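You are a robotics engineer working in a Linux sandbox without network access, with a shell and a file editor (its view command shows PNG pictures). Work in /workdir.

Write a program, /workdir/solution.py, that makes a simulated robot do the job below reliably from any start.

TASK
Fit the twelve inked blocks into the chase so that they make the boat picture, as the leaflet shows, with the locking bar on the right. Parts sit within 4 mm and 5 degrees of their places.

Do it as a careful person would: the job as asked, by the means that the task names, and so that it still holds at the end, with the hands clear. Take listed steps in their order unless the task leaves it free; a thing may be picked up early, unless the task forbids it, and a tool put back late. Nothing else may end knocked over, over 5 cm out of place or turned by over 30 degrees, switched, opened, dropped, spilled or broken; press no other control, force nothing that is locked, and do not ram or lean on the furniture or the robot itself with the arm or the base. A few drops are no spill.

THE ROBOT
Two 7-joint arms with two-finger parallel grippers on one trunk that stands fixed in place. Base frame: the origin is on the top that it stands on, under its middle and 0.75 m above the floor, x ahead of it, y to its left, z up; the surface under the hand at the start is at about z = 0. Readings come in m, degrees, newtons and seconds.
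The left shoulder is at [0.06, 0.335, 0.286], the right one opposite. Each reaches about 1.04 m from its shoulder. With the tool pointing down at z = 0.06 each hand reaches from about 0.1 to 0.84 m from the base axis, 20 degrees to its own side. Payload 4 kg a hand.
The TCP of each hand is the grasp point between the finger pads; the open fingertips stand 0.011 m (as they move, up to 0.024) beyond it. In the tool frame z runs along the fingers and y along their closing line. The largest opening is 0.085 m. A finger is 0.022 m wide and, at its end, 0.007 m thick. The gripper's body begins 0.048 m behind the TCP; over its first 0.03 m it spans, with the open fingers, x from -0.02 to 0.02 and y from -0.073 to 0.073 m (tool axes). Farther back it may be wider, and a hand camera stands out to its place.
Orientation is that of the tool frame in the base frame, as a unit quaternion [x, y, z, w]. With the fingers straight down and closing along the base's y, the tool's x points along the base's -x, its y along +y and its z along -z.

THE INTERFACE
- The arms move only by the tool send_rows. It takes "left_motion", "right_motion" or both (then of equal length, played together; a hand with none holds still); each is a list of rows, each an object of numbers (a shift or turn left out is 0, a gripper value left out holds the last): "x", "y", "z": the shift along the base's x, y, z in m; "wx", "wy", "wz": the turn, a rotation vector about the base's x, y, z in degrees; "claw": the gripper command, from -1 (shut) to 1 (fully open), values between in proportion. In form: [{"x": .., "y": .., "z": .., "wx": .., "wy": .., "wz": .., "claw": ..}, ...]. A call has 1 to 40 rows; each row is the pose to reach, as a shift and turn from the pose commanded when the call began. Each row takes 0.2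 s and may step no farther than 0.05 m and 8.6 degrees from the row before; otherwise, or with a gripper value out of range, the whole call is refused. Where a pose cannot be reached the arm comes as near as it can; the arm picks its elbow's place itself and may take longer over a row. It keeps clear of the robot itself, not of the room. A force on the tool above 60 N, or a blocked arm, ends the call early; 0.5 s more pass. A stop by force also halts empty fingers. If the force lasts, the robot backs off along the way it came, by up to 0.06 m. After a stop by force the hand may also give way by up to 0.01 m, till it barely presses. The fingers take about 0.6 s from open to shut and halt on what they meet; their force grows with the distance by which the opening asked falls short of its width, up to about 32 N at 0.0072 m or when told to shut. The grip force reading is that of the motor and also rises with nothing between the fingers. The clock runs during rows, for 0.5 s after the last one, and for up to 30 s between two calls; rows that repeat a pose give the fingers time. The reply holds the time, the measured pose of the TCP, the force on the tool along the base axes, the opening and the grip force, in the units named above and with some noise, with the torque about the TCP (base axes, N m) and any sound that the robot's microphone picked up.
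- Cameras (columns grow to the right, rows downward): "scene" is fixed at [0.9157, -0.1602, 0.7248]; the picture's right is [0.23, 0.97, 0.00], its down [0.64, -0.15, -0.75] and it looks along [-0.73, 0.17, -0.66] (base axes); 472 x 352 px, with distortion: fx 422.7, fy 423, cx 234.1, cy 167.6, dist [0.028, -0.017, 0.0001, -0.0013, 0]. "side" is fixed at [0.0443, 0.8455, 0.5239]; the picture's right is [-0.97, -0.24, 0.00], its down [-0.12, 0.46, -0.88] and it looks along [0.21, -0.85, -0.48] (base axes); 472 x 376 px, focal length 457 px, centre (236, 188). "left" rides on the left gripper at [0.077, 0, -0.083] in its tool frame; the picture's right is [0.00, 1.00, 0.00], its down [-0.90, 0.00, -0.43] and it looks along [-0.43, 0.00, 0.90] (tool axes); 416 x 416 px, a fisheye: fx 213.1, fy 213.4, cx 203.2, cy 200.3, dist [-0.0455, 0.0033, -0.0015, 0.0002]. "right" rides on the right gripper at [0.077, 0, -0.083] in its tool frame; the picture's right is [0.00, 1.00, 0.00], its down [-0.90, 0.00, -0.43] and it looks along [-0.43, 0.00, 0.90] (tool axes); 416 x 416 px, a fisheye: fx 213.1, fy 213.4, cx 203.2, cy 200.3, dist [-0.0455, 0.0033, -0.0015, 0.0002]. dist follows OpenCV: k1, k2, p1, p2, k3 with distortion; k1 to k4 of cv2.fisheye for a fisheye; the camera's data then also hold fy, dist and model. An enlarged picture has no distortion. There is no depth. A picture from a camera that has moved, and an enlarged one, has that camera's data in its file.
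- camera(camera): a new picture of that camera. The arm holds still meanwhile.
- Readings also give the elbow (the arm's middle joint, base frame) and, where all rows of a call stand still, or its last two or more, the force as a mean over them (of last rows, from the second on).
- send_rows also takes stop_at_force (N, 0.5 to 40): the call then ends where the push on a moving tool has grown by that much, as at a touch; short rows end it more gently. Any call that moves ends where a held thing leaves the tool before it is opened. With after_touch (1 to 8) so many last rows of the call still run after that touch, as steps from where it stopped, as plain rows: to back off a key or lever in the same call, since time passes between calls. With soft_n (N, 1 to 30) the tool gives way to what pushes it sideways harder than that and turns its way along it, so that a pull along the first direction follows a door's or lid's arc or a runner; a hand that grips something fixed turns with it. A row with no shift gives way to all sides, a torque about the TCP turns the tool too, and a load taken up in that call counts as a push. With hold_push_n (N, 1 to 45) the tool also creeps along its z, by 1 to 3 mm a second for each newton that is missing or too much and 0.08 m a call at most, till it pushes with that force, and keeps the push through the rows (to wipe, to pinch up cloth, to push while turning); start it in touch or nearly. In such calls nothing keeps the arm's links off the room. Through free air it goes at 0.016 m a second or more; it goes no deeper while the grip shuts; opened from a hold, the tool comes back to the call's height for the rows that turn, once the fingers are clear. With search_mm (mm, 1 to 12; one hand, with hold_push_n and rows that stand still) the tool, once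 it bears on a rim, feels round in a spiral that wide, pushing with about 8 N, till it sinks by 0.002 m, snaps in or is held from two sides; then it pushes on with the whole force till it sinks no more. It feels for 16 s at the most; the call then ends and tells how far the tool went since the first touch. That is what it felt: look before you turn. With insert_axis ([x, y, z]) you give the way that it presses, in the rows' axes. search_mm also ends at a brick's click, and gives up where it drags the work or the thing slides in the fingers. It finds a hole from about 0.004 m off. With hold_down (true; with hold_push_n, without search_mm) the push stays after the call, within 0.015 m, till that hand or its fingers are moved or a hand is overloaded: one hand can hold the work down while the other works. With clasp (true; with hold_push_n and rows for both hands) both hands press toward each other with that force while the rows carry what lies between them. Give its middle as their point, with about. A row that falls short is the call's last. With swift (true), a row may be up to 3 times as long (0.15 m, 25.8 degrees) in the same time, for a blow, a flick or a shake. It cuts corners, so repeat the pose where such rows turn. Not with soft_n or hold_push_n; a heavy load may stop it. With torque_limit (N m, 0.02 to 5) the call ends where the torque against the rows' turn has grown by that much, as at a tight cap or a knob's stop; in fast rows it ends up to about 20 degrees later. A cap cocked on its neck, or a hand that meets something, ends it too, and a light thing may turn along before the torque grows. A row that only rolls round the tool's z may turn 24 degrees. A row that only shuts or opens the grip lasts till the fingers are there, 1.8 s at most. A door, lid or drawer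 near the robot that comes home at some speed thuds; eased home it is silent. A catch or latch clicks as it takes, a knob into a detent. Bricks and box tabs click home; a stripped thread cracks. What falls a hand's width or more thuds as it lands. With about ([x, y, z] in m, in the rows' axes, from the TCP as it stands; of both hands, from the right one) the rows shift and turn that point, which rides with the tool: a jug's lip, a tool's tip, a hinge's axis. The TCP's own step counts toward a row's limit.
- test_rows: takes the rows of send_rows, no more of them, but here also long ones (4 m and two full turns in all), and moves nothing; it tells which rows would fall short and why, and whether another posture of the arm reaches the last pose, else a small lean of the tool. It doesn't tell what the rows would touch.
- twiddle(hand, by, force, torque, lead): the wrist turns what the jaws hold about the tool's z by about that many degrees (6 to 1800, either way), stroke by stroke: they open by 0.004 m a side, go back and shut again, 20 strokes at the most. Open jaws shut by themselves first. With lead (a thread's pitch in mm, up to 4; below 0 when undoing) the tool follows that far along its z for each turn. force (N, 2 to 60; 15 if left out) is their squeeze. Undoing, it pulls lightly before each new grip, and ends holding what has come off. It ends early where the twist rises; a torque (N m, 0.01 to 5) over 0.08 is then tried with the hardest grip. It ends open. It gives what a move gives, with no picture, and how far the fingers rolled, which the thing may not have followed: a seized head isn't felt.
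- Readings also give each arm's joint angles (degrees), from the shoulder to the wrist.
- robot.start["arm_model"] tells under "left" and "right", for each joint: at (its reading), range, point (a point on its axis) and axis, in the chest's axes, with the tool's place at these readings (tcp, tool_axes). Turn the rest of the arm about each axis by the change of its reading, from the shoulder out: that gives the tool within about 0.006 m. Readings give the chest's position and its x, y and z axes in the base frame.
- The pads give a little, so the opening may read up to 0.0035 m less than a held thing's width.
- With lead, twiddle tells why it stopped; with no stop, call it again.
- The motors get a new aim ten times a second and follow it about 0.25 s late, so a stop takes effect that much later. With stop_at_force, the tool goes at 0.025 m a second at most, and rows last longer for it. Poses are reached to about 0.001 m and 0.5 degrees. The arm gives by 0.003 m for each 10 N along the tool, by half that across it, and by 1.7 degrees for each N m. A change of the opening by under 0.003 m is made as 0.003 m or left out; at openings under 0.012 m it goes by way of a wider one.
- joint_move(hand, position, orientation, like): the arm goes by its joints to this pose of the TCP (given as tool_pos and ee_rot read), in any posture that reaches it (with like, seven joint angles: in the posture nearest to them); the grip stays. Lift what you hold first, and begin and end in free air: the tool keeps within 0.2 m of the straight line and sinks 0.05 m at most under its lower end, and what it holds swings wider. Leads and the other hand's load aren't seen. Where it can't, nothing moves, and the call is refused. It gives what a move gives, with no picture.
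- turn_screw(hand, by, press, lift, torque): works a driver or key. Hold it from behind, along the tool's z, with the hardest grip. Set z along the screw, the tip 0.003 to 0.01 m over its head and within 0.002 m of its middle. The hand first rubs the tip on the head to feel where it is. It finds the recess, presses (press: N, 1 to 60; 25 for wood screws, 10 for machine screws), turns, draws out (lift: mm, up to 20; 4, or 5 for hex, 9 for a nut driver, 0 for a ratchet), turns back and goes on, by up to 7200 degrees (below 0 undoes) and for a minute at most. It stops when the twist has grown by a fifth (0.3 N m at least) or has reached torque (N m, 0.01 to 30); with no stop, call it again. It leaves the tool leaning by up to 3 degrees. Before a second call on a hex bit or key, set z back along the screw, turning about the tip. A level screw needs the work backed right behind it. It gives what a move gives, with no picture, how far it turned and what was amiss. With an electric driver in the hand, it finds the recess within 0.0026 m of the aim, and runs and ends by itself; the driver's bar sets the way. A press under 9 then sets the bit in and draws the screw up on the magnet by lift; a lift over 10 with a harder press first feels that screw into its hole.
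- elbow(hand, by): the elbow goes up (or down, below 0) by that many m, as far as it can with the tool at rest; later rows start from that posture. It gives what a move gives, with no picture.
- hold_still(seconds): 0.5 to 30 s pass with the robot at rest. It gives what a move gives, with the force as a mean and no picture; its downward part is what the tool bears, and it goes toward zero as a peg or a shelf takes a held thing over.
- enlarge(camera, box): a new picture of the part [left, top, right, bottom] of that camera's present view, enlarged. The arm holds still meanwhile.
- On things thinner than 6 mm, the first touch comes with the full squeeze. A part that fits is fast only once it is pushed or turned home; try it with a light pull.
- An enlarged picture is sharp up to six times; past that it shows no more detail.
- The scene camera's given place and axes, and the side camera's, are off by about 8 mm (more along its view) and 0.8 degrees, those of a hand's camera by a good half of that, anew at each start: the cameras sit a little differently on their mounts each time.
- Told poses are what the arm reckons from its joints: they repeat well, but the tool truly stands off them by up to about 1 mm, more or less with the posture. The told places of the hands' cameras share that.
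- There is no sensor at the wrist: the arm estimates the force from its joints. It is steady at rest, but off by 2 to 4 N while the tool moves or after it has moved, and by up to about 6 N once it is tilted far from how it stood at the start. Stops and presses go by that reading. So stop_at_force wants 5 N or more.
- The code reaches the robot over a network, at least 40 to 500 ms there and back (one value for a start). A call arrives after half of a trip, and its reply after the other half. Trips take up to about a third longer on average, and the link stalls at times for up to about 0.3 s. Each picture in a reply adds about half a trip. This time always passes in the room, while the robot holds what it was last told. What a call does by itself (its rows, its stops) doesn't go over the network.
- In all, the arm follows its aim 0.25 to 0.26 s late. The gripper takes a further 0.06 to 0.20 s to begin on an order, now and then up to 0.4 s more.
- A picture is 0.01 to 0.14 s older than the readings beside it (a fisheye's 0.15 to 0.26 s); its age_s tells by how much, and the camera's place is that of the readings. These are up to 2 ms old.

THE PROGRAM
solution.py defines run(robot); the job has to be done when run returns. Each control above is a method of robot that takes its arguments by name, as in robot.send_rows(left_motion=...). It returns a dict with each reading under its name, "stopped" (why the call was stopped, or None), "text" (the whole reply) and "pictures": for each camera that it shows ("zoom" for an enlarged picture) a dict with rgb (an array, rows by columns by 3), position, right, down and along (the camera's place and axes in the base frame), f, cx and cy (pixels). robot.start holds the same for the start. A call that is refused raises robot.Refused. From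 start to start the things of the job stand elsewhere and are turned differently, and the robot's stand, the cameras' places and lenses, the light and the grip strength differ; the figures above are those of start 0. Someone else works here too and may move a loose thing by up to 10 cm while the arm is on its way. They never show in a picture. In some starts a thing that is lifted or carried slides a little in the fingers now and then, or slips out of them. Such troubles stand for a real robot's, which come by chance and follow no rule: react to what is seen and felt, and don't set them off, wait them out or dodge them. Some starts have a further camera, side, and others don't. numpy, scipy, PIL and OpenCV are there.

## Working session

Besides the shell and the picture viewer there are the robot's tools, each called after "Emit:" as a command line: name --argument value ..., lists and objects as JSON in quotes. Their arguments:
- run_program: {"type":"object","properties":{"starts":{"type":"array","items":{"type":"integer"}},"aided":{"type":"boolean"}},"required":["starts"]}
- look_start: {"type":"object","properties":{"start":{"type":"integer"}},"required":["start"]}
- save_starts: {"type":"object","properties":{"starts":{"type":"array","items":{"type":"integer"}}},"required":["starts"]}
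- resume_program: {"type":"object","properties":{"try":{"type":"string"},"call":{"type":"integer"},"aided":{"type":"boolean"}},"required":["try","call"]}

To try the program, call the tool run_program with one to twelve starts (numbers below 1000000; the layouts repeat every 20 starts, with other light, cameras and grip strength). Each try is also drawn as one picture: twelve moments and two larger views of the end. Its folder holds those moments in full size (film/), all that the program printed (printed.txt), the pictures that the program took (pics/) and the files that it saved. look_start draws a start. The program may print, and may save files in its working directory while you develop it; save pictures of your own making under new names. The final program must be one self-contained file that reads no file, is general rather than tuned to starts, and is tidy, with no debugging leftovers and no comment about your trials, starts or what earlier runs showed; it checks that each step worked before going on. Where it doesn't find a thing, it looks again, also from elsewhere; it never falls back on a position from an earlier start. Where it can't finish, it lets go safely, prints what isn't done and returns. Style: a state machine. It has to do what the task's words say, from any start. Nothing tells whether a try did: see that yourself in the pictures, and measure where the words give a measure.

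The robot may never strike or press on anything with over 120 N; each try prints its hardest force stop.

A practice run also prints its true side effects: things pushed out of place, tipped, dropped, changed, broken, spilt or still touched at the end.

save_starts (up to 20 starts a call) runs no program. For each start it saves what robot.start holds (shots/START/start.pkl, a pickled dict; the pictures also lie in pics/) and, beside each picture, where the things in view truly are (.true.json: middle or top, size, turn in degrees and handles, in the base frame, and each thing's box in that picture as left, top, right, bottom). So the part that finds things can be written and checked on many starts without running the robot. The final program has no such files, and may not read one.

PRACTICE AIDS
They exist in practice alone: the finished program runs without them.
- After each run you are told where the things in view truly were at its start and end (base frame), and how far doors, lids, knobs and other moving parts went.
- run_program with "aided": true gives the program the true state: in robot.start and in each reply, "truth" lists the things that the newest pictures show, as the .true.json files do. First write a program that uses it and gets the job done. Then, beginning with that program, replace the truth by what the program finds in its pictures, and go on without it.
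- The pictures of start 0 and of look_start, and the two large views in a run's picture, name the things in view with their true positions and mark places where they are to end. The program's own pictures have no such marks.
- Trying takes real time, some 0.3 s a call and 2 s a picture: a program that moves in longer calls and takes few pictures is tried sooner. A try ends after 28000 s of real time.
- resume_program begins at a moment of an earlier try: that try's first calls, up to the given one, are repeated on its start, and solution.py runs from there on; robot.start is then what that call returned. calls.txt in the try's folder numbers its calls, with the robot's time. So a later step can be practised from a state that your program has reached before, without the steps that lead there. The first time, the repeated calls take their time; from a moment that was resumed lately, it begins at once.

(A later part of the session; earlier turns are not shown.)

```bash
cd /workdir && ls -la . src runs && cat build.sh && cat src/1_model.py
```

```text
.:
total 100
drwxr-xr-x  8 agent agent  4096 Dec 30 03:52 .
drwxr-xr-x 22 root  root   4096 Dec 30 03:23 ..
-rw-r--r--  1 agent agent   136 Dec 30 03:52 build.sh
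-rw-r--r--  1 agent agent 26314 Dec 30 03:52 core.py
-rw-r--r--  1 agent agent  1901 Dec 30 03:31 lib0.py
drwxr-xr-x  2 agent agent  4096 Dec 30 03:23 pics
drwxr-xr-x 14 agent agent  4096 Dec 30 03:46 runs
drwxr-xr-x 22 agent agent  4096 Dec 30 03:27 shots
-rw-r--r--  1 agent agent  4436 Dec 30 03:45 solution.py
drwxr-xr-x  2 agent agent  4096 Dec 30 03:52 src
drwxr-xr-x  3 agent agent  4096 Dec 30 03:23 start0
-rw-r--r--  1 agent agent   690 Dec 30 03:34 t1.py
-rw-r--r--  1 agent agent  5928 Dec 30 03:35 t2.py
-rw-r--r--  1 agent agent  2057 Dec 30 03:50 t3.py
-rw-r--r--  1 agent agent  1880 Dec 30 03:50 t4.py
-rw-r--r--  1 agent agent  2167 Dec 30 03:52 t5.py
drwxr-xr-x  2 agent agent  4096 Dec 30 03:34 v

runs:
total 56
drwxr-xr-x 14 agent agent 4096 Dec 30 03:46 .
drwxr-xr-x  8 agent agent 4096 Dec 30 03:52 ..
drwxr-xr-x  4 agent agent 4096 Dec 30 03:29 002_start0
drwxr-xr-x  4 agent agent 4096 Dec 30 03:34 003_start9
drwxr-xr-x  4 agent agent 4096 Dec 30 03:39 004_start9
drwxr-xr-x  4 agent agent 4096 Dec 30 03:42 005_start9
drwxr-xr-x  4 agent agent 4096 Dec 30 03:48 006_start0
drwxr-xr-x  4 agent agent 4096 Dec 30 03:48 006_start1
drwxr-xr-x  4 agent agent 4096 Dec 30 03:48 006_start11
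drwxr-xr-x  4 agent agent 4096 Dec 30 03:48 006_start13
drwxr-xr-x  4 agent agent 4096 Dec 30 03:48 006_start2
drwxr-xr-x  4 agent agent 4096 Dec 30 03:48 006_start3
drwxr-xr-x  4 agent agent 4096 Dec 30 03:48 006_start5
drwxr-xr-x  4 agent agent 4096 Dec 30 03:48 006_start6

src:
total 36
drwxr-xr-x 2 agent agent  4096 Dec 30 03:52 .
drwxr-xr-x 8 agent agent  4096 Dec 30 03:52 ..
-rw-r--r-- 1 agent agent  7762 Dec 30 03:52 1_model.py
-rw-r--r-- 1 agent agent 18552 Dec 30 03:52 2_vision.py
cd /workdir; cat src/[0-9]_*.py > core.py
if [ "$1" = dev ]; then cat core.py src/dev.py > solution.py; else cp core.py solution.py; fi
"""Fit the twelve woodcut blocks and the locking bar into the printing chase.

The hand cameras find the chase and the parts by their colours and edges. Each part is
taken by its top few millimetres, so that the fingers stay above its neighbours. It is
lowered beside them, pushed against them, let go and then looked at.

Lengths are in millimetres and angles in degrees. A pose is a 4 x 4 matrix. The frame of
a part, and of the chase, lies in its top face: x to the right of the picture, y to its
back, z up.
"""
from collections import Counter, namedtuple

import cv2
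import numpy as np
from scipy.ndimage import gaussian_filter1d
from scipy.optimize import least_squares
from scipy.spatial.transform import Rotation

# --------------------------------------------------------------------------- poses

UP = np.array([0.0, 0.0, 1.0])
FINGERS_DOWN = np.diag([-1.0, 1.0, -1.0, 1.0])


def shift(x=0.0, y=0.0, z=0.0):
    pose = np.eye(4)
    pose[:3, 3] = x, y, z
    return pose


def turn(x=0.0, y=0.0, z=0.0):
    pose = np.eye(4)
    pose[:3, :3] = Rotation.from_rotvec([x, y, z], degrees=True).as_matrix()
    return pose


def from_vector(vector):
    return shift(*vector[:3]) @ turn(*vector[3:])


def to_vector(pose):
    return np.r_[pose[:3, 3], Rotation.from_matrix(pose[:3, :3]).as_rotvec(degrees=True)]


def inverse(pose):
    return np.linalg.inv(pose)


def apply(pose, points):
    return np.asarray(points) @ pose[:3, :3].T + pose[:3, 3]


def unit(vectors):
    return vectors / np.maximum(np.linalg.norm(vectors, axis=-1, keepdims=True), 1e-9)


def difference(a, b):
    """Distance and angle between two poses."""
    vector = to_vector(inverse(a) @ b)
    return np.linalg.norm(vector[:3]), np.linalg.norm(vector[3:])


def lean_and_yaw(pose):
    """Split a rotation into a turn about the vertical and the lean that follows it."""
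    axis = np.cross(UP, pose[:3, 2])
    lean = unit(axis) * np.degrees(np.arctan2(np.linalg.norm(axis), pose[2, 2]))
    upright = turn(*-lean) @ pose
    return lean, np.degrees(np.arctan2(upright[1, 0], upright[0, 0]))


def tilt_of(pose):
    return np.degrees(np.arccos(np.clip(pose[2, 2], -1, 1)))


def levelled(pose):
    return shift(*pose[:3, 3]) @ turn(z=lean_and_yaw(pose)[1])


# --------------------------------------------------------------------------- things


def rectangle(left, right, front, back):
    return np.array([[left, front], [right, front], [right, back], [left, back]], float)


def side_normals(corners):
    along = unit(np.roll(corners, -1, axis=0) - corners)
    return np.c_[along[:, 1], -along[:, 0]]


def inset(corners, by):
    after = side_normals(corners)
    before = np.roll(after, 1, axis=0)
    return corners - by * (before + after) / (1 + (before * after).sum(1))[:, None]


def centroid(corners):
    moments = cv2.moments(np.float32(corners))
    return np.array([moments["m10"], moments["m01"]]) / moments["m00"]


def at_height(corners, z):
    return np.c_[corners, np.full(len(corners), z)]


class Solid:
    """An upright convex prism, placed by a pose."""

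    def __init__(self, pose, corners, low, high):
        normals = side_normals(corners)
        local = np.r_[at_height(normals, 0), [UP, -UP]]
        self.normals = local @ pose[:3, :3].T
        self.limits = np.r_[(normals * corners).sum(1), high, -low] + self.normals @ pose[:3, 3]

    def clearance(self, points):
        return (points @ self.normals.T - self.limits).max(1)

    def hides(self, eye, points, margin):
        """Which of the points lie behind this solid, grown by the margin."""
        start = self.normals @ eye - self.limits - margin
        rate = (points - eye) @ self.normals.T
        crossing = -start / np.where(np.abs(rate) < 1e-9, 1e-9, rate)
        enter = np.where(rate < 0, crossing, 0).max(1)
        leave = np.where(rate >= 0, crossing, 1).min(1)
        return enter < np.minimum(leave, 1 - 2.0 / np.linalg.norm(points - eye, axis=1))


PICTURE_MIDDLE = np.array([97.0, 69.0])
PLAY = 0.25             # each part is this much smaller, all round, than its field
RIM = 12.0              # width of the chase's rim
FLOOR = -10.0           # heights in the chase's frame
BOARD = -14.0
TABLE = -26.0
BLOCK_TOP = 12.0
OPENING = rectangle(-97.5, 97.5, -69.5, 69.5)
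OUTSIDE = inset(OPENING, -RIM)
LABELS = (rectangle(-25, 25, -80.1, -70.5), rectangle(98.4, 108, -25, 25))
BOARD_AREA = rectangle(-440, 440, -105, 165)


class Part:
    """A block or the bar: its shape, its colour and its place in the chase.

    The colour is (log red/green, log blue/green, log brightness), with the chase's floor
    as grey. The ink covers the top and a band round the upper end of the sides.
    """

    def __init__(self, name, row, field, colour, height=22.0, band=7.0, mast=None):
        field = np.array(field, float) - PICTURE_MIDDLE
        middle = centroid(field)
        self.name, self.row, self.height, self.band, self.mast = name, row, height, band, mast
        self.colour = np.array(colour)
        self.corners = inset(field - middle, PLAY)
        self.normals = side_normals(self.corners)
        self.radius = np.linalg.norm(self.corners, axis=1).max()
        self.area = cv2.contourArea(np.float32(self.corners))
        self.place = shift(*middle, FLOOR + height)

    def solid(self, pose):
        return Solid(pose, self.corners, -self.height, 0.0)

    def foot(self, pose):
        return apply(pose, at_height(self.corners, -self.height))

    def top(self, pose):
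        return apply(pose, at_height(self.corners, 0.0))


# In the leaflet's order: front row, middle row, back row, locking bar.
BLOCKS = [
    Part("sea", 0, [(0, 0), (52, 0), (36, 44), (0, 44)], (-0.21, 0.56, 4.6)),
    Part("hull", 0, [(52, 0), (118, 0), (138, 44), (36, 44)], (0.99, -0.23, 4.4)),
    Part("wake", 0, [(118, 0), (180, 0), (180, 44), (138, 44)], (-0.68, -0.09, 4.5)),
    Part("headland", 1, [(0, 44), (42, 44), (62, 92), (0, 92)], (-0.42, -0.68, 4.5)),
    Part("jib", 1, [(42, 44), (88, 44), (88, 92), (62, 92)], (0.06, -0.10, 5.25), mast=3.0),
    Part("sail", 1, [(88, 44), (140, 44), (116, 92), (88, 92)], (0.64, -0.84, 4.6)),
    Part("hill", 1, [(140, 44), (180, 44), (180, 92), (116, 92)], (0.35, 0.58, 4.6)),
    Part("cloud", 2, [(0, 92), (30, 92), (38, 138), (0, 138)], (0.0, 0.01, 4.75)),
    Part("dawn sky", 2, [(30, 92), (62, 92), (81, 138), (38, 138)], (0.46, 0.08, 5.1)),
    Part("topsail", 2, [(62, 92), (116, 92), (93, 138), (81, 138)], (0.42, -0.32, 4.4)),
    Part("gull", 2, [(116, 92), (146, 92), (136, 138), (93, 138)], (-0.35, 0.19, 5.05)),
    Part("sun", 2, [(146, 92), (180, 92), (180, 138), (136, 138)], (0.29, -1.24, 4.75)),
]
BAR = Part("locking bar", 3, rectangle(180, 194, 0, 138), (0.33, -0.49, 4.8), 20.0, 20.0)
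PARTS = BLOCKS + [BAR]


def chase_walls(chase):
    return [Solid(chase, np.array([OUTSIDE[i - 1], OUTSIDE[i], OPENING[i], OPENING[i - 1]]),
                  BOARD, 0.0) for i in range(4)]


def fingertip(gap):
    """How far the fingertips stand beyond the grasp point at this opening."""
    return np.interp(gap, [0, 14, 30, 38, 46.5, 53, 60.5, 72, 85],
                     [23.8, 24.2, 23.7, 22.9, 21.6, 20.5, 18.9, 15.7, 10.9])


def finger_solids(tool, gap):
    """The gripper, as far as it can stand in its own camera's view."""
    tip, half = fingertip(gap), gap / 2
    solids = [Solid(tool, rectangle(-30, 30, -45, 45), -80, -48)]
    for mirror in (np.eye(4), turn(z=180)):
        solids += [Solid(tool @ mirror, rectangle(-11, 11, half + 0.8, half + 9), tip - 40, tip),
                   Solid(tool @ mirror, rectangle(-12, 12, half + 4, half + 22), tip - 45, tip - 10),
                   Solid(tool @ mirror, rectangle(-20, 20, half + 2, 75), -80, tip - 35)]
    return solids
```

```bash
cd /workdir && cat src/2_vision.py && cat t5.py && cat lib0.py
```

```text
# --------------------------------------------------------------------------- pictures


def camera_pose(picture):
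    pose = shift(*np.asarray(picture["position"]) * 1000)
    axes = np.array([picture["right"], picture["down"], picture["along"]]).T
    pose[:3, :3] = Rotation.from_matrix(axes).as_matrix()
    return pose


class View:
    """An enlarged picture of a hand camera, with that camera's corrections."""

    def __init__(self, picture, tool, gap, mount=np.eye(4), cast=np.zeros(3)):
        self.rgb = np.float32(picture["rgb"])
        self.focal, self.centre = picture["f"], np.array([picture["cx"], picture["cy"]])
        self.told, self.tool, self.cast = camera_pose(picture), tool, cast
        self.fingers = finger_solids(tool, gap)
        self.correct(mount)

    def correct(self, mount):
        self.camera = self.told @ mount
        self.eye = self.camera[:3, 3]

    def local(self, points):
        return (points - self.eye) @ self.camera[:3, :3]

    def project(self, points):
        local = self.local(points)
        return self.focal * local[..., :2] / np.maximum(local[..., 2:], 1.0) + self.centre

    def pixel_size(self, point):
        return max(self.local(point)[2], 1.0) / self.focal

    def contains(self, pixels, border=0.0):
        limit = np.array(self.rgb.shape[1::-1]) - 1 - border
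        return ((pixels >= border) & (pixels <= limit)).all(-1)

    def sample(self, pixels):
        return cv2.remap(self.rgb, np.float32(pixels), None, cv2.INTER_LINEAR,
                         borderMode=cv2.BORDER_REPLICATE)

    def colour(self, rgb):
        logs = np.log(rgb + 8.0)
        return np.stack([logs[..., 0] - logs[..., 1], logs[..., 2] - logs[..., 1],
                         logs.mean(-1)], -1) - self.cast

    def sees(self, points, solids=()):
        seen = self.contains(self.project(points), 4.0)
        for solid in self.fingers + list(solids):
            seen &= ~solid.hides(self.eye, points, 0.6)
        return seen

    def colour_within(self, pose, corners, solids=()):
        """The median colour of a flat face, or None if it is hidden."""
        a, b = (grid.reshape(-1, 1) for grid in np.meshgrid(*[np.linspace(0.15, 0.85, 11)] * 2))
        spots = ((corners[0] * (1 - a) + corners[1] * a) * (1 - b)
                 + (corners[3] * (1 - a) + corners[2] * a) * b)
        points = apply(pose, at_height(spots, 0.0))
        points = points[self.sees(points, solids)]
        if len(points) < 20:
            return None
        return self.colour(np.median(self.sample(self.project(points)[None])[0], axis=0))

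    def from_above(self, z, size=1.0, reach=330.0):
        """The picture laid onto a level plane: image, where it is valid, and its origin."""
        height, width = self.rgb.shape[:2]
        pixels = np.array([[0, 0], [width, 0], [width, height], [0, height]])
        rays = at_height((pixels - self.centre) / self.focal, 1.0) @ self.camera[:3, :3].T
        spots = rays[:, :2] * (self.eye[2] - z) / np.maximum(-rays[:, 2:], 0.05)
        spots = self.eye[:2] + np.clip(spots, -reach, reach)
        origin, end = spots.min(0), spots.max(0) + 8 * size
        xs, ys = np.meshgrid(np.arange(origin[0], end[0], size), np.arange(origin[1], end[1], size))
        pixels = self.project(np.stack([xs, ys, np.full_like(xs, z)], -1))
        blur = 0.4 * size / self.pixel_size(np.r_[(origin + end) / 2, z])
        image = cv2.remap(cv2.GaussianBlur(self.rgb, (0, 0), max(blur, 0.3)), np.float32(pixels),
                          None, cv2.INTER_LINEAR, borderMode=cv2.BORDER_REPLICATE)
        return np.uint8(image), self.contains(pixels), origin


def colour_error(colour, part):
    """How unlike the part's ink a colour is; up to about 3 it may be that ink."""
    red, blue, bright = np.subtract(colour, part.colour)
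    hue = unit(part.colour[:2])
    strength = np.linalg.norm(part.colour[:2])
    paler = (red * hue[0] + blue * hue[1]) / (0.05 + 0.17 * strength)
    other = (blue * hue[0] - red * hue[1]) / (0.05 + 0.06 * strength)
    return np.sqrt(paler ** 2 + other ** 2 + (bright / 0.3) ** 2)


# --------------------------------------------------------------------------- edges

INK_TOP, INK_BAND, PLAIN, DARKER = range(4)
Edges = namedtuple("Edges", "points along outward kind line")
Found = namedtuple("Found", "points normals pixels weights lines")
Sighting = namedtuple("Sighting", "pose support coverage")


def sample_lines(lines, spacing):
    """Points along lines, each given as (start, end, outward direction, kind of edge)."""
    rows = []
    for number, (start, end, outward, kind) in enumerate(lines):
        length = np.linalg.norm(end - start)
        count = max(2, int(length / spacing))
        gap = min(2.5 / length, 0.3)
        rows += [(start + (end - start) * share, (end - start) / length, outward, kind, number)
                 for share in np.linspace(gap, 1 - gap, count)]
    return Edges(*(np.array(column) for column in zip(*rows)))


def part_edges(part, pose, view, fine):
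    """The ink's outline as the camera sees it and, if fine, the other visible edges."""
    eye = apply(inverse(pose), view.eye)
    pixel = view.pixel_size(pose[:3, 3])
    top = at_height(part.corners, 0.0)
    lines = []
    for side, outward in enumerate(at_height(part.normals, 0.0)):
        start, end = top[side], top[(side + 1) % 4]
        facing = unit(eye - (start + end) / 2) @ outward
        if part.mast and side == 1:
            lines.append((start - part.mast * outward, end - part.mast * outward, outward, INK_TOP))
        elif facing <= 0 or part.mast:
            lines.append((start, end, outward, INK_TOP))
        else:
            lines.append((start - part.band * UP, end - part.band * UP, outward, INK_BAND))
            if fine and facing * part.band > 5 * pixel:
                lines.append((start, end, outward, PLAIN))
        if fine and facing * (part.height - part.band) > 5 * pixel:
            lines.append((start - part.height * UP, end - part.height * UP, outward, PLAIN))
    return sample_lines(lines, 3.0)


def chase_edges(fine):
    """The edges of the labels and, if fine, the stretches of the rim between them."""
    def loop(corners, sign, kind):
        top = at_height(corners, 0.0)
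        return [(top[i], top[(i + 1) % 4], sign * normal, kind)
                for i, normal in enumerate(at_height(side_normals(corners), 0.0))]

    labels = sample_lines(loop(LABELS[0], 1, DARKER) + loop(LABELS[1], 1, DARKER), 4.0)
    if not fine:
        return labels
    rim = sample_lines(loop(OPENING, -1, DARKER) + loop(OUTSIDE, 1, PLAIN), 5.0)
    apart = np.linalg.norm(rim.points[:, None] - labels.points, axis=2).min(1) > 6
    rim = rim._replace(line=rim.line + 8)
    return Edges(*(np.r_[a, b[apart]] for a, b in zip(labels, rim)))


def find_edges(view, pose, edges, reach, solids=(), ink=None):
    """Search across each visible edge point, up to reach, for the step in colour."""
    points = apply(pose, edges.points)
    seen = view.sees(points, solids)
    edges, points = Edges(*(column[seen] for column in edges)), points[seen]
    if len(points) < 8:
        return None
    pixel = view.pixel_size(points.mean(0))
    pixels = view.project(points)
    along = unit(view.project(points + edges.along @ pose[:3, :3].T) - pixels)
    normals = np.c_[along[:, 1], -along[:, 0]]
    outward = view.project(points + edges.outward @ pose[:3, :3].T) - pixels
    normals *= np.sign((normals * outward).sum(1))[:, None]

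    beside = int(2 * max(2.0, 0.7 / pixel))
    half = int(2 * max(1.5, reach / pixel)) + 1
    steps = np.arange(-half - 3 * beside, half + 3 * beside + 1) / 2
    across = pixels[:, None] + steps[:, None] * normals[:, None]
    profiles = np.mean([view.sample(across + offset * max(1.0, 0.6 / pixel) * along[:, None])
                        for offset in range(-2, 3)], axis=0)
    slopes = 2 * gaussian_filter1d(np.sqrt(profiles + 4), 1.6, axis=1, order=1)
    strength = np.where((edges.kind == DARKER)[:, None], np.maximum(-slopes.sum(2), 0) / 1.7,
                        np.linalg.norm(slopes, axis=2))

    def window(values, offset=0):
        return values[:, 3 * beside + offset:values.shape[1] - 3 * beside + offset]

    peak = (window(strength) > window(strength, -1)) & (window(strength) >= window(strength, 1))
    score = np.minimum(window(strength), 0.5 + 0.2 * window(strength)) * peak
    score *= 1 - 0.5 * (np.arange(-half, half + 1) / half) ** 2
    if ink is not None:
        error = view.colour(profiles) - ink
        hue = (error[..., :2] ** 2).sum(2) / (0.08 + 0.25 * np.linalg.norm(ink[:2])) ** 2
        shade = np.where((edges.kind == INK_BAND)[:, None], 0.9, 0.22)
        alike = np.exp(-hue - (error[..., 2] / shade) ** 2)
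        beyond = np.max([window(alike, k * beside) for k in (1, 2, 3)], axis=0)
        within = np.max([window(alike, -k * beside) for k in (1, 2)], axis=0)
        score *= np.where((edges.kind <= INK_BAND)[:, None], within * (1.02 - beyond), 0.5)
    rows, best = np.arange(len(points)), score.argmax(1)
    before, at, after = (strength[rows, best + 3 * beside + k] for k in (-1, 0, 1))
    offsets = best - half + np.clip(0.5 * (before - after) / (before - 2 * at + after - 1e-9), -1, 1)
    weights = np.clip((score[rows, best] - 0.015) / 0.08, 0, 1)
    return Found(edges.points, normals, pixels + normals * offsets[:, None] / 2, weights, edges.line)


def misfit(view, pose, found):
    return ((view.project(apply(pose, found.points)) - found.pixels) * found.normals).sum(1)


def solve_pose(view, pose, found, prior, spread, tolerance):
    """Move the pose onto the edges found; the prior holds it within the spread per axis."""
    spread = np.asarray(spread, float)
    for _ in range(4):
        errors = misfit(view, pose, found)
        slopes = np.array([misfit(view, pose @ nudge, found) - errors for nudge in NUDGES]).T / 0.01
        weights = found.weights / (1 + (errors / tolerance) ** 2) ** 2 / tolerance ** 2
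        normal = slopes.T @ (slopes * weights[:, None]) + np.diag(spread ** -2.0)
        pull = slopes.T @ (errors * weights) + to_vector(inverse(prior) @ pose) / spread ** 2
        pose = pose @ from_vector(-np.linalg.solve(normal, pull))
    return pose


NUDGES = [from_vector(0.01 * axis) for axis in np.eye(6)]


def agreement(view, pose, found):
    """For each edge point, how well the picture bears it out (0 to 1)."""
    tolerance = max(0.7, 0.3 / view.pixel_size(pose[:3, 3]))
    return found.weights * np.exp(-0.5 * (misfit(view, pose, found) / tolerance) ** 2)


def fit_part(view, part, start, spread, reaches=(5, 3, 1.5, 0.8), solids=(), prior=None):
    """The part's pose near start, with the share of its visible outline that is confirmed."""
    pose, prior = start, start if prior is None else prior
    nothing = Sighting(start, 0.0, 0.0)
    for reach in reaches:
        ink = view.colour_within(pose, part.corners, solids)
        if ink is None or colour_error(ink, part) > 4:
            return nothing
        found = find_edges(view, pose, part_edges(part, pose, view, reach < 2), reach, solids, ink)
        if found is None:
            return nothing
        tolerance = max(0.6, 0.4 * reach / view.pixel_size(pose[:3, 3]))
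        pose = solve_pose(view, pose, found, prior, spread, tolerance)
    outline = part_edges(part, pose, view, False)
    found = find_edges(view, pose, outline, 1.0, solids, ink)
    if found is None:
        return nothing
    agreed = agreement(view, pose, found)
    by_side = [agreed[found.lines == line].mean() for line in set(found.lines)]
    return Sighting(pose, (agreed.mean() + np.mean(by_side)) / 2, len(agreed) / len(outline.line))


def fit_chase(view, start, spread, reaches, solids=()):
    pose = start
    for reach in reaches:
        found = find_edges(view, pose, chase_edges(reach < 3), reach, solids)
        if found is None:
            return Sighting(start, 0.0, 0.0)
        tolerance = max(0.5, 0.4 * reach / view.pixel_size(pose[:3, 3]))
        pose = solve_pose(view, pose, found, start, spread, tolerance)
    return Sighting(pose, agreement(view, pose, found).mean(),
                    len(found.weights) / len(chase_edges(True).line))


# --------------------------------------------------------------------------- searching

FIXED = 1e-3
LYING = (30, 30, 12, FIXED, FIXED, 30)
LEANING = (30, 30, 12, 25, 25, 30)
BEARINGS = np.radians(np.arange(0, 360, 3))
COMPASS = np.c_[np.cos(BEARINGS), np.sin(BEARINGS)]
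Patch = namedtuple("Patch", "hull colour")


def find_chase(view, z):
    """The chase's rough pose from its two yellow labels, or None."""
    image, valid, origin = view.from_above(z)
    yellow = cv2.GaussianBlur(np.float32(image[..., :2]).min(2) - image[..., 2], (0, 0), 1.2)
    poses = []
    for threshold in (20, 35, 55):
        mask = cv2.morphologyEx(np.uint8((yellow > threshold) & valid), cv2.MORPH_CLOSE, np.ones((3, 3)))
        boxes = map(cv2.minAreaRect, cv2.findContours(mask, cv2.RETR_LIST, cv2.CHAIN_APPROX_SIMPLE)[0])
        spots = [origin + box[0] for box in boxes if 40 < max(box[1]) < 62 and 4 < min(box[1]) < 17]
        front, side = (label.mean(0) for label in LABELS)
        for a in spots:
            for b in spots:
                if abs(np.linalg.norm(b - a) / np.linalg.norm(side - front) - 1) < 0.12:
                    yaw = np.degrees(np.arctan2(*(b - a)[::-1]) - np.arctan2(*(side - front)[::-1]))
                    poses.append(shift(*(a + b) / 2, z) @ turn(z=yaw) @ shift(*-(front + side) / 2))
    fits = [fit_chase(view, pose, (20, 20, 20, 1.5, 1.5, 10), (5, 3, 2.5, 1.5, 1)) for pose in poses]
    best = max(fits, key=lambda fit: fit.support, default=None)
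    return best.pose if best and best.support > 0.4 else None


def find_patches(view, z):
    """Evenly coloured areas of about a part's size, with the drawings on them smoothed out."""
    image, valid, origin = view.from_above(z)
    image = cv2.medianBlur(image, 7)
    smooth = cv2.GaussianBlur(np.sqrt(np.float32(image) + 4), (0, 0), 0.7)
    smooth += smooth - smooth.mean(2, keepdims=True)
    steepness = np.sqrt(sum((cv2.Sobel(smooth, -1, x, 1 - x) ** 2).sum(2) for x in (0, 1))) / 8
    patches = []
    for threshold in (0.09, 0.18, 0.36):
        even = cv2.morphologyEx(np.uint8((steepness < threshold) & valid), cv2.MORPH_OPEN, np.ones((3, 3)))
        count, labels, stats, _ = cv2.connectedComponentsWithStats(even, connectivity=4)
        for label in range(1, count):
            left, top, width, height, area = stats[label]
            if 200 < area < 4800 and max(width, height) < 170:
                rows, columns = np.nonzero(labels[top:top + height, left:left + width] == label)
                hull = cv2.convexHull(np.int32(np.c_[columns + left, rows + top]))[:, 0] + origin
                rgb = np.median(image[rows + top, columns + left], axis=0)
                patches.append(Patch(hull, view.colour(rgb)))
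    return patches


def likely_poses(part, patch, z):
    """Level poses at which the part's outline resembles the patch, with their misfits."""
    middle = centroid(patch.hull)
    seen = ((patch.hull - middle) @ COMPASS.T).max(0)
    model = (part.corners @ COMPASS.T).max(0)
    errors = np.array([np.std(seen - np.roll(model, step)) for step in range(len(COMPASS))])
    errors += 0.3 * max(abs(seen.mean() + 2 - model.mean()) - 2, 0)
    dips = np.flatnonzero((errors <= np.roll(errors, 1)) & (errors < np.roll(errors, -1)))
    return [(errors[step], shift(*middle, z) @ turn(z=np.degrees(BEARINGS[step])))
            for step in dips if errors[step] < min(errors.min() + 1.2, 0.15 * part.radius)]


def merit(sighting):
    return sighting.support * min(1.0, sighting.coverage / 0.7) - 0.06 * (tilt_of(sighting.pose) > 1)


def refine(view, part, starts, solids=()):
    """The best fit from these starting poses: lying flat if that will do, else leaning."""
    fits = [fit_part(view, part, levelled(start), LYING, solids=solids) for start in starts]
    if max(map(merit, fits)) < 0.85:
        leans = [np.eye(4)] + [turn(x, y) for x, y in 20 * COMPASS[::24]]
        guesses = [levelled(start) @ lean for start in starts for lean in leans]
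        for guess in guesses + [start for start in starts if tilt_of(start) > 1]:
            fit = fit_part(view, part, guess, LEANING, (6, 4, 3, 1.5, 0.8), solids)
            if tilt_of(fit.pose) < 3:
                fit = fit_part(view, part, levelled(fit.pose), LYING, (1.5, 0.8), solids)
            fits.append(fit)
    return max(fits, key=merit)


def search(view, parts, z, solids=()):
    """Sightings of those of the parts that the picture shows anywhere."""
    patches = find_patches(view, z)
    sightings = {}
    for part in parts:
        guesses = sorted((guess for patch in patches if colour_error(patch.colour, part) < 3.2
                          for guess in likely_poses(part, patch, z)), key=lambda guess: guess[0])
        starts = []
        for _, pose in guesses:
            if all(np.any(np.greater(difference(pose, start), (4, 12))) for start in starts):
                starts.append(pose)
        if starts:
            best = refine(view, part, starts[:6], solids)
            if merit(best) > 0.6 and tilt_of(best.pose) < 55 and abs(best.pose[2, 3] - z) < 35:
                sightings[part] = best
    return sightings


def calibrate(views, chase, z):
    """The camera's offset on its mount and the chase's pose, from views at several yaws."""
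    spread = (20, 20, 20, 1.5, 1.5, 5)
    poses = [fit_chase(view, find_chase(view, z) if chase is None else chase, spread,
                       (9, 5, 3, 2.5, 1.5)).pose for view in views]
    values = np.r_[np.zeros(6), poses[0][:2, 3], lean_and_yaw(poses[0])[1]]

    def unpack(values):
        return from_vector(values[:6]), shift(*values[6:8], z) @ turn(z=values[8])

    def residuals(values):
        mount, pose = unpack(values)
        errors = [values[:3] / 10, values[3:6]]
        for view, edges in zip(views, found):
            view.correct(mount)
            errors.append(misfit(view, pose, edges) * edges.weights)
        return np.concatenate(errors)

    found = [find_edges(view, pose, chase_edges(True), 1.2) for view, pose in zip(views, poses)]
    if any(edges is None for edges in found):
        return None
    values = least_squares(residuals, values).x
    values = least_squares(residuals, values, loss="soft_l1", f_scale=0.4).x
    if np.median(np.abs(residuals(values))) > 0.8:
        return None
    return unpack(values)


import sys,time,pickle; from core import *
np.set_printoptions(suppress=True,linewidth=200,precision=2)
def mkview(side,r,mount=np.eye(4),cast=np.zeros(3)):
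    T=shift(*np.array(r[side+'_tool_pos'])*1e3); T[:3,:3]=Rotation.from_quat(r[side+'_ee_rot']).as_matrix()
    return View(r['pictures']['zoom'],T,r[side+'_finger_gap']*1e3,mount,cast)
def tname(p): return p.name if p is BAR else p.name+' block'
def err(p,pose,t):
    mid=apply(pose,np.r_[(p.corners.min(0)+p.corners.max(0))/2,-p.height/2])
    dy=(np.degrees(np.arctan2(pose[1,0],pose[0,0]))-t['yaw']+180)%360-180
    if p is BAR: dy=(dy+90)%180-90
    return np.r_[mid-np.array(t['centre'])*1e3,dy,tilt_of(pose)-t['tilt']]
if __name__=='__main__':
  for n in map(int,sys.argv[1:]):
    st,o=pickle.load(open(f'runs/006_start{n}/out.pkl','rb')); T={t['name']:t for t in st['truth']}
    cal={}
    for s in ('right','left'):
        V=[mkview(s,r) for tag,side,r in o if tag=='chase' and side==s]
        t0=time.time(); c=calibrate(V,None,26.) if all(find_chase(v,26.) is not None for v in V) else None
        if c is None: print(n,s,'CAL FAIL'); continue
        cast=V[0].colour_within(c[1]@shift(z=FLOOR),OPENING)*[1,1,0]; cal[s]=(c[0],cast)
        print(n,s,to_vector(c[0]),to_vector(c[1])[[0,1,5]]-[*np.array(T['printing chase']['centre'][:2])*1e3,-90],round(time.time()-t0,1))
    seen=set(); E=[]
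    for tag,s,r in o:
        if s not in cal or tag in('chase','touch'): continue
        v=mkview(s,r,*cal[s]); t0=time.time()
        res=search(v,PARTS if tag=='tile' else [p for p in PARTS if tname(p)==tag],34.)
        if tag!='tile' and not res: print('  MISS',tag)
        for p,f in res.items():
            e=err(p,f.pose,T[tname(p)]); 
            bad=np.abs(e).max()>(7 if tag=='tile' else 2.2)
            if tag=='tile' and not bad: seen.add(p)
            if tag!='tile': E.append(np.r_[e,f.support,time.time()-t0])
            if bad or tag!='tile' and f.support<.8: print('  ',tag[:4],p.name,e,'tilt',T[tname(p)]['tilt'],'sup %.2f cov %.2f'%f[1:],round(time.time()-t0,1))
    print('  tile missed',[p.name for p in PARTS if p not in seen],'close mean',np.mean(E,0),'sd',np.std(E,0))
import numpy as np, pickle
from scipy.spatial.transform import Rotation as Rot
DOWN = Rot.from_quat([0,1,0,0])
def ori(yaw, pitch=0):
    return Rot.from_euler('z',yaw,degrees=True)*Rot.from_euler('y',pitch,degrees=True)*DOWN
class Arm:
    def __init__(s, robot, side):
        s.r=robot; s.side=side
        s.p=np.array(robot.start[side+'_tool_pos']); s.R=Rot.from_quat(robot.start[side+'_ee_rot'])
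    def go(s,p,R=None,claw=None,step=0.04,**kw):
        p=np.array(p,float); R=s.R if R is None else R
        d=p-s.p; w=(R*s.R.inv()).as_rotvec(degrees=True)
        n=int(max(1,np.ceil(np.linalg.norm(d)/step),np.ceil(np.linalg.norm(w)/8)))
        rows=[]
        for i in range(1,n+1):
            f=i/n; row=dict(zip(('x','y','z','wx','wy','wz'),map(float,[*(d*f),*(w*f)])))
            if claw is not None: row['claw']=claw
            rows.append(row)
        rows+= [rows[-1]]*2
        o=s.r.send_rows(**{s.side+'_motion':rows},**kw)
        s.p=p; s.R=R
        return o
def cam_pose(p,R,pic0,p0,R0):
    A=np.array([pic0['right'],pic0['down'],pic0['along']]).T
    off=R0.inv().apply(pic0['position']-p0); At=R0.inv().as_matrix()@A
    return p+R.apply(off), R.as_matrix()@At
def fish(pic0,C,A,P):
    q=(np.atleast_2d(P)-C)@A
    r=np.hypot(q[:,0],q[:,1]); th=np.arctan2(r,q[:,2]); k=pic0['dist']
    d=th*(1+k[0]*th**2+k[1]*th**4+k[2]*th**6+k[3]*th**8)/np.maximum(r,1e-9)
    return np.c_[pic0['f']*q[:,0]*d+pic0['cx'],pic0['fy']*q[:,1]*d+pic0['cy']]
def zoom(arm,P,rad):
    st=arm.r.start; pic0=st['pictures'][arm.side]
    C,A=cam_pose(arm.p,arm.R,pic0,np.array(st[arm.side+'_tool_pos']),Rot.from_quat(st[arm.side+'_ee_rot']))
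    a=np.linspace(0,2*np.pi,16); uv=fish(pic0,C,A,np.array(P)+rad*np.c_[np.cos(a),np.sin(a),0*a])
    lo=np.clip(uv.min(0),0,415); hi=np.clip(uv.max(0),0,415)
    return arm.r.enlarge(camera=arm.side,box=[int(lo[0]),int(lo[1]),int(hi[0])+1,int(hi[1])+1])
```

```bash
cd /workdir && cat solution.py && python -c "
import pickle
st,o=pickle.load(open('runs/006_start0/out.pkl','rb'))
print(st.keys()); 
for tag,s,r in o[:40]: print(tag,s,[k for k in r.keys()][:6], r['pictures'].keys())
print({k:v for k,v in st['pictures']['right'].items() if k!='rgb'})
print({k:v for k,v in o[0][2]['pictures']['zoom'].items() if k!='rgb'})
print(o[0][2]['text'])
print(st['arm_model']['right'])
"
```

```text
import numpy as np, pickle
from scipy.spatial.transform import Rotation as Rot
DOWN = Rot.from_quat([0,1,0,0])
def ori(yaw, pitch=0):
    return Rot.from_euler('z',yaw,degrees=True)*Rot.from_euler('y',pitch,degrees=True)*DOWN
class Arm:
    def __init__(s, robot, side):
        s.r=robot; s.side=side
        s.p=np.array(robot.start[side+'_tool_pos']); s.R=Rot.from_quat(robot.start[side+'_ee_rot'])
    def go(s,p,R=None,claw=None,step=0.04,**kw):
        p=np.array(p,float); R=s.R if R is None else R
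        d=p-s.p; w=(R*s.R.inv()).as_rotvec(degrees=True)
        n=int(max(1,np.ceil(np.linalg.norm(d)/step),np.ceil(np.linalg.norm(w)/8)))
        rows=[]
        for i in range(1,n+1):
            f=i/n; row=dict(zip(('x','y','z','wx','wy','wz'),map(float,[*(d*f),*(w*f)])))
            if claw is not None: row['claw']=claw
            rows.append(row)
        rows+= [rows[-1]]*2
        o=s.r.send_rows(**{s.side+'_motion':rows},**kw)
        s.p=p; s.R=R
        return o
def cam_pose(p,R,pic0,p0,R0):
    A=np.array([pic0['right'],pic0['down'],pic0['along']]).T
    off=R0.inv().apply(pic0['position']-p0); At=R0.inv().as_matrix()@A
    return p+R.apply(off), R.as_matrix()@At
def fish(pic0,C,A,P):
    q=(np.atleast_2d(P)-C)@A
    r=np.hypot(q[:,0],q[:,1]); th=np.arctan2(r,q[:,2]); k=pic0['dist']
    d=th*(1+k[0]*th**2+k[1]*th**4+k[2]*th**6+k[3]*th**8)/np.maximum(r,1e-9)
    return np.c_[pic0['f']*q[:,0]*d+pic0['cx'],pic0['fy']*q[:,1]*d+pic0['cy']]
def zoom(arm,P,rad):
    st=arm.r.start; pic0=st['pictures'][arm.side]
    C,A=cam_pose(arm.p,arm.R,pic0,np.array(st[arm.side+'_tool_pos']),Rot.from_quat(st[arm.side+'_ee_rot']))
    a=np.linspace(0,2*np.pi,16); uv=fish(pic0,C,A,np.array(P)+rad*np.c_[np.cos(a),np.sin(a),0*a])
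    lo=np.clip(uv.min(0),0,415); hi=np.clip(uv.max(0),0,415)
    return arm.r.enlarge(camera=arm.side,box=[int(lo[0]),int(lo[1]),int(hi[0])+1,int(hi[1])+1])
import time
def run(robot):
    t0=time.time()
    L=Arm(robot,'left'); R=Arm(robot,'right')
    T={t['name']:t for t in robot.start['truth']}
    out=[]
    def rec(tag,arm,o):
        for t in o.pop('truth',[]): T[t['name']]=t
        out.append((tag,arm.side,o))
    def turn(A,p,y0,y1,**kw):
        p0=A.p.copy()
        if abs(y1-y0)>170: A.go((p0+p)/2,ori((y0+y1)/2))
        return A.go(p,ori(y1),**kw)
    L.go([0.36,0.42,0.30]); rec('tile',L,zoom(L,[0.29,0.42,0.03],0.2))
    R.go([0.36,-0.40,0.30]); rec('tile',R,zoom(R,[0.29,-0.40,0.03],0.2))
    L.go([0.36,0.14,0.30]); rec('tile',L,zoom(L,[0.29,0.14,0.03],0.2)); L.go([0.33,0.5,0.30])
    R.go([0.36,-0.13,0.30]); rec('tile',R,zoom(R,[0.29,-0.13,0.03],0.2))
    print(robot.test_rows(right_motion=[{'wz':-120},{'wz':120},{'wz':100}])['text'])
    print(robot.test_rows(right_motion=[{'wz':60},{'wz':120},{'wz':140}])['text'])
    ch=np.array(T['printing chase']['centre'])
    for A,s in ((R,-1),(L,1)):
        y0=0
        for yaw,d,z in ((0,0.05,0.15),(90*s,0.05,0.2),(180*s,0.05,0.15)):
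            o=turn(A,ch+[d*np.cos(np.radians(yaw)),d*np.sin(np.radians(yaw)),z],y0,yaw); y0=yaw
            rec('chase',A,zoom(A,ch,0.125))
        turn(A,ch+[0,0,0.05],y0,90*s,claw=0.1); y0=90*s
        o=A.go(ch+[0,0,0.01],stop_at_force=6); A.p[2]=o[A.side+'_tool_pos'][2]; rec('touch',A,o)
        A.go(ch+[0,0,0.1],claw=0.6)
        for n in sorted(T):
            if not (n.endswith('block') or n=='locking bar'): continue
            c=np.array(T[n]['centre']); d=np.hypot(c[0]-0.06,c[1]-0.33*s)
            if (c[1]-ch[1])*s<0 and n!='locking bar' or n=='locking bar' and s>0: continue
            yaw=(T[n]['yaw']-90*s+90)%180-90+90*s
            p=np.array([c[0],c[1],0.13])
            if d<0.2: p[0]=0.06+np.sqrt(0.04-(c[1]-0.33*s)**2); yaw=0
            if c[0]>ch[0]+0.1 and np.cos(np.radians(yaw))<-0.3: yaw-=180*s
            turn(A,np.array([0.3,(A.p[1]+p[1])/2,0.15]),y0,(y0+yaw)/2)
            o=turn(A,p,(y0+yaw)/2,yaw); y0=yaw
            if np.linalg.norm(o[A.side+'_tool_pos']-A.p)>0.003:
                print(n,yaw,o['stopped'],o[A.side+'_tool_pos'],A.p,o['text'][-200:]); A.p=np.array(o[A.side+'_tool_pos']); A.R=Rot.from_quat(o[A.side+'_ee_rot'])
            c[2]+=0.011
            rec(n,A,zoom(A,c,0.09 if n=='locking bar' else 0.07 if n.startswith('hull') else 0.055))
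        turn(A,np.array([0.3,0.5*s,0.3]),y0,0)
    print('real',time.time()-t0)
    st=dict(robot.start); st['truth']=list(T.values())
    pickle.dump((st,out),open('out.pkl','wb'))
dict_keys(['stopped', 'text', 't', 'left_tool_pos', 'left_ee_rot', 'left_ft_force', 'left_wrist_torque', 'left_finger_gap', 'left_grasp_force', 'left_joint angles', 'left_elbow', 'right_tool_pos', 'right_ee_rot', 'right_ft_force', 'right_wrist_torque', 'right_finger_gap', 'right_grasp_force', 'right_joint angles', 'right_elbow', 'chest position', 'chest axes', 'truth', 'pictures', 'arm_model'])
tile left ['stopped', 'text', '1.00 times; it has an f, cx and cy of its own', 'pictures'] dict_keys(['zoom'])
tile right ['stopped', 'text', '0.99 times; it has an f, cx and cy of its own', 'pictures'] dict_keys(['zoom'])
tile left ['stopped', 'text', '1.00 times; it has an f, cx and cy of its own', 'pictures'] dict_keys(['zoom'])
tile right ['stopped', 'text', '0.99 times; it has an f, cx and cy of its own', 'pictures'] dict_keys(['zoom'])
chase right ['stopped', 'text', '1.23 times; it has an f, cx and cy of its own', 'pictures'] dict_keys(['zoom'])
chase right ['stopped', 'text', '1.61 times; it has an f, cx and cy of its own', 'pictures'] dict_keys(['zoom'])
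chase right ['stopped', 'text', '1.24 times; it has an f, cx and cy of its own', 'pictures'] dict_keys(['zoom'])
touch right ['stopped', 'text', 't', 'left_tool_pos', 'left_ee_rot', 'left_ft_force'] dict_keys([])
dawn sky block right ['stopped', 'text', '3.31 times; it has an f, cx and cy of its own', 'pictures'] dict_keys(['zoom'])
gull block right ['stopped', 'text', '2.44 times; it has an f, cx and cy of its own', 'pictures'] dict_keys(['zoom'])
headland block right ['stopped', 'text', '2.95 times; it has an f, cx and cy of its own', 'pictures'] dict_keys(['zoom'])
hill block right ['stopped', 'text', '3.31 times; it has an f, cx and cy of its own', 'pictures'] dict_keys(['zoom'])
locking bar right ['stopped', 'text', '1.85 times; it has an f, cx and cy of its own', 'pictures'] dict_keys(['zoom'])
sea block right ['stopped', 'text', '3.28 times; it has an f, cx and cy of its own', 'pictures'] dict_keys(['zoom'])
topsail block right ['stopped', 'text', '3.34 times; it has an f, cx and cy of its own', 'pictures'] dict_keys(['zoom'])
chase left ['stopped', 'text', '1.23 times; it has an f, cx and cy of its own', 'pictures'] dict_keys(['zoom'])
chase left ['stopped', 'text', '1.62 times; it has an f, cx and cy of its own', 'pictures'] dict_keys(['zoom'])
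chase left ['stopped', 'text', '1.24 times; it has an f, cx and cy of its own', 'pictures'] dict_keys(['zoom'])
touch left ['stopped', 'text', 't', 'left_tool_pos', 'left_ee_rot', 'left_ft_force'] dict_keys([])
cloud block left ['stopped', 'text', '2.78 times; it has an f, cx and cy of its own', 'pictures'] dict_keys(['zoom'])
hull block left ['stopped', 'text', '2.52 times; it has an f, cx and cy of its own', 'pictures'] dict_keys(['zoom'])
jib block left ['stopped', 'text', '3.31 times; it has an f, cx and cy of its own', 'pictures'] dict_keys(['zoom'])
sail block left ['stopped', 'text', '3.25 times; it has an f, cx and cy of its own', 'pictures'] dict_keys(['zoom'])
sun block left ['stopped', 'text', '3.25 times; it has an f, cx and cy of its own', 'pictures'] dict_keys(['zoom'])
wake block left ['stopped', 'text', '3.31 times; it has an f, cx and cy of its own', 'pictures'] dict_keys(['zoom'])
{'position': array([ 0.3643, -0.1301,  0.3491]), 'right': array([ 4.e-04,  1.e+00, -6.e-04]), 'down': array([0.9025, 0.    , 0.4309]), 'along': array([ 4.309e-01, -8.000e-04, -9.025e-01]), 'f': 213.1, 'cx': 203.2, 'cy': 200.3, 'fy': 213.4, 'dist': array([-0.0455,  0.0033, -0.0015,  0.0002]), 'model': 'fisheye', 'age_s': 0.226}
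{'position': array([0.2829, 0.419 , 0.3826]), 'right': array([-2.e-04,  1.e+00, -7.e-04]), 'down': array([9.027e-01, 5.000e-04, 4.302e-01]), 'along': array([ 4.302e-01, -7.000e-04, -9.027e-01]), 'f': 212.6, 'cx': 206.9, 'cy': 375.8, 'age_s': 0.227}
1.00 times; it has an f, cx and cy of its own
{'at': [2.2, 22.86, -36.41, 90.48, 14.12, 71.3, 139.0], 'range': [[-175.0, 175.0], [-126.0, 126.0], [-175.0, 175.0], [2.0, 145.0], [-175.0, 175.0], [-117.0, 117.0], [-175.0, 175.0]], 'point': [[0.06, -0.33, -0.1283], [0.0602, -0.3354, 0.0], [0.1421, -0.3386, 0.1939], [0.2201, -0.3305, 0.3892], [0.3654, -0.1959, 0.3239], [0.441, -0.13, 0.29], [0.441, -0.1298, 0.1226]], 'axis': [[0.0, 0.0, 1.0], [-0.0384, 0.9993, 0.0], [-0.3882, -0.0149, -0.9215], [-0.5775, 0.7831, 0.2306], [-0.7149, -0.6215, 0.3203], [-0.6562, 0.7546, -0.0005], [-0.0005, 0.0001, 1.0]], 'slides': [False, False, False, False, False, False, False], 'tcp': [0.4411, -0.1299, -0.0195], 'tool_axes': [[-1.0, -0.0001, -0.0005], [-0.0001, 1.0, -0.0001], [0.0005, -0.0001, -1.0]]}
```

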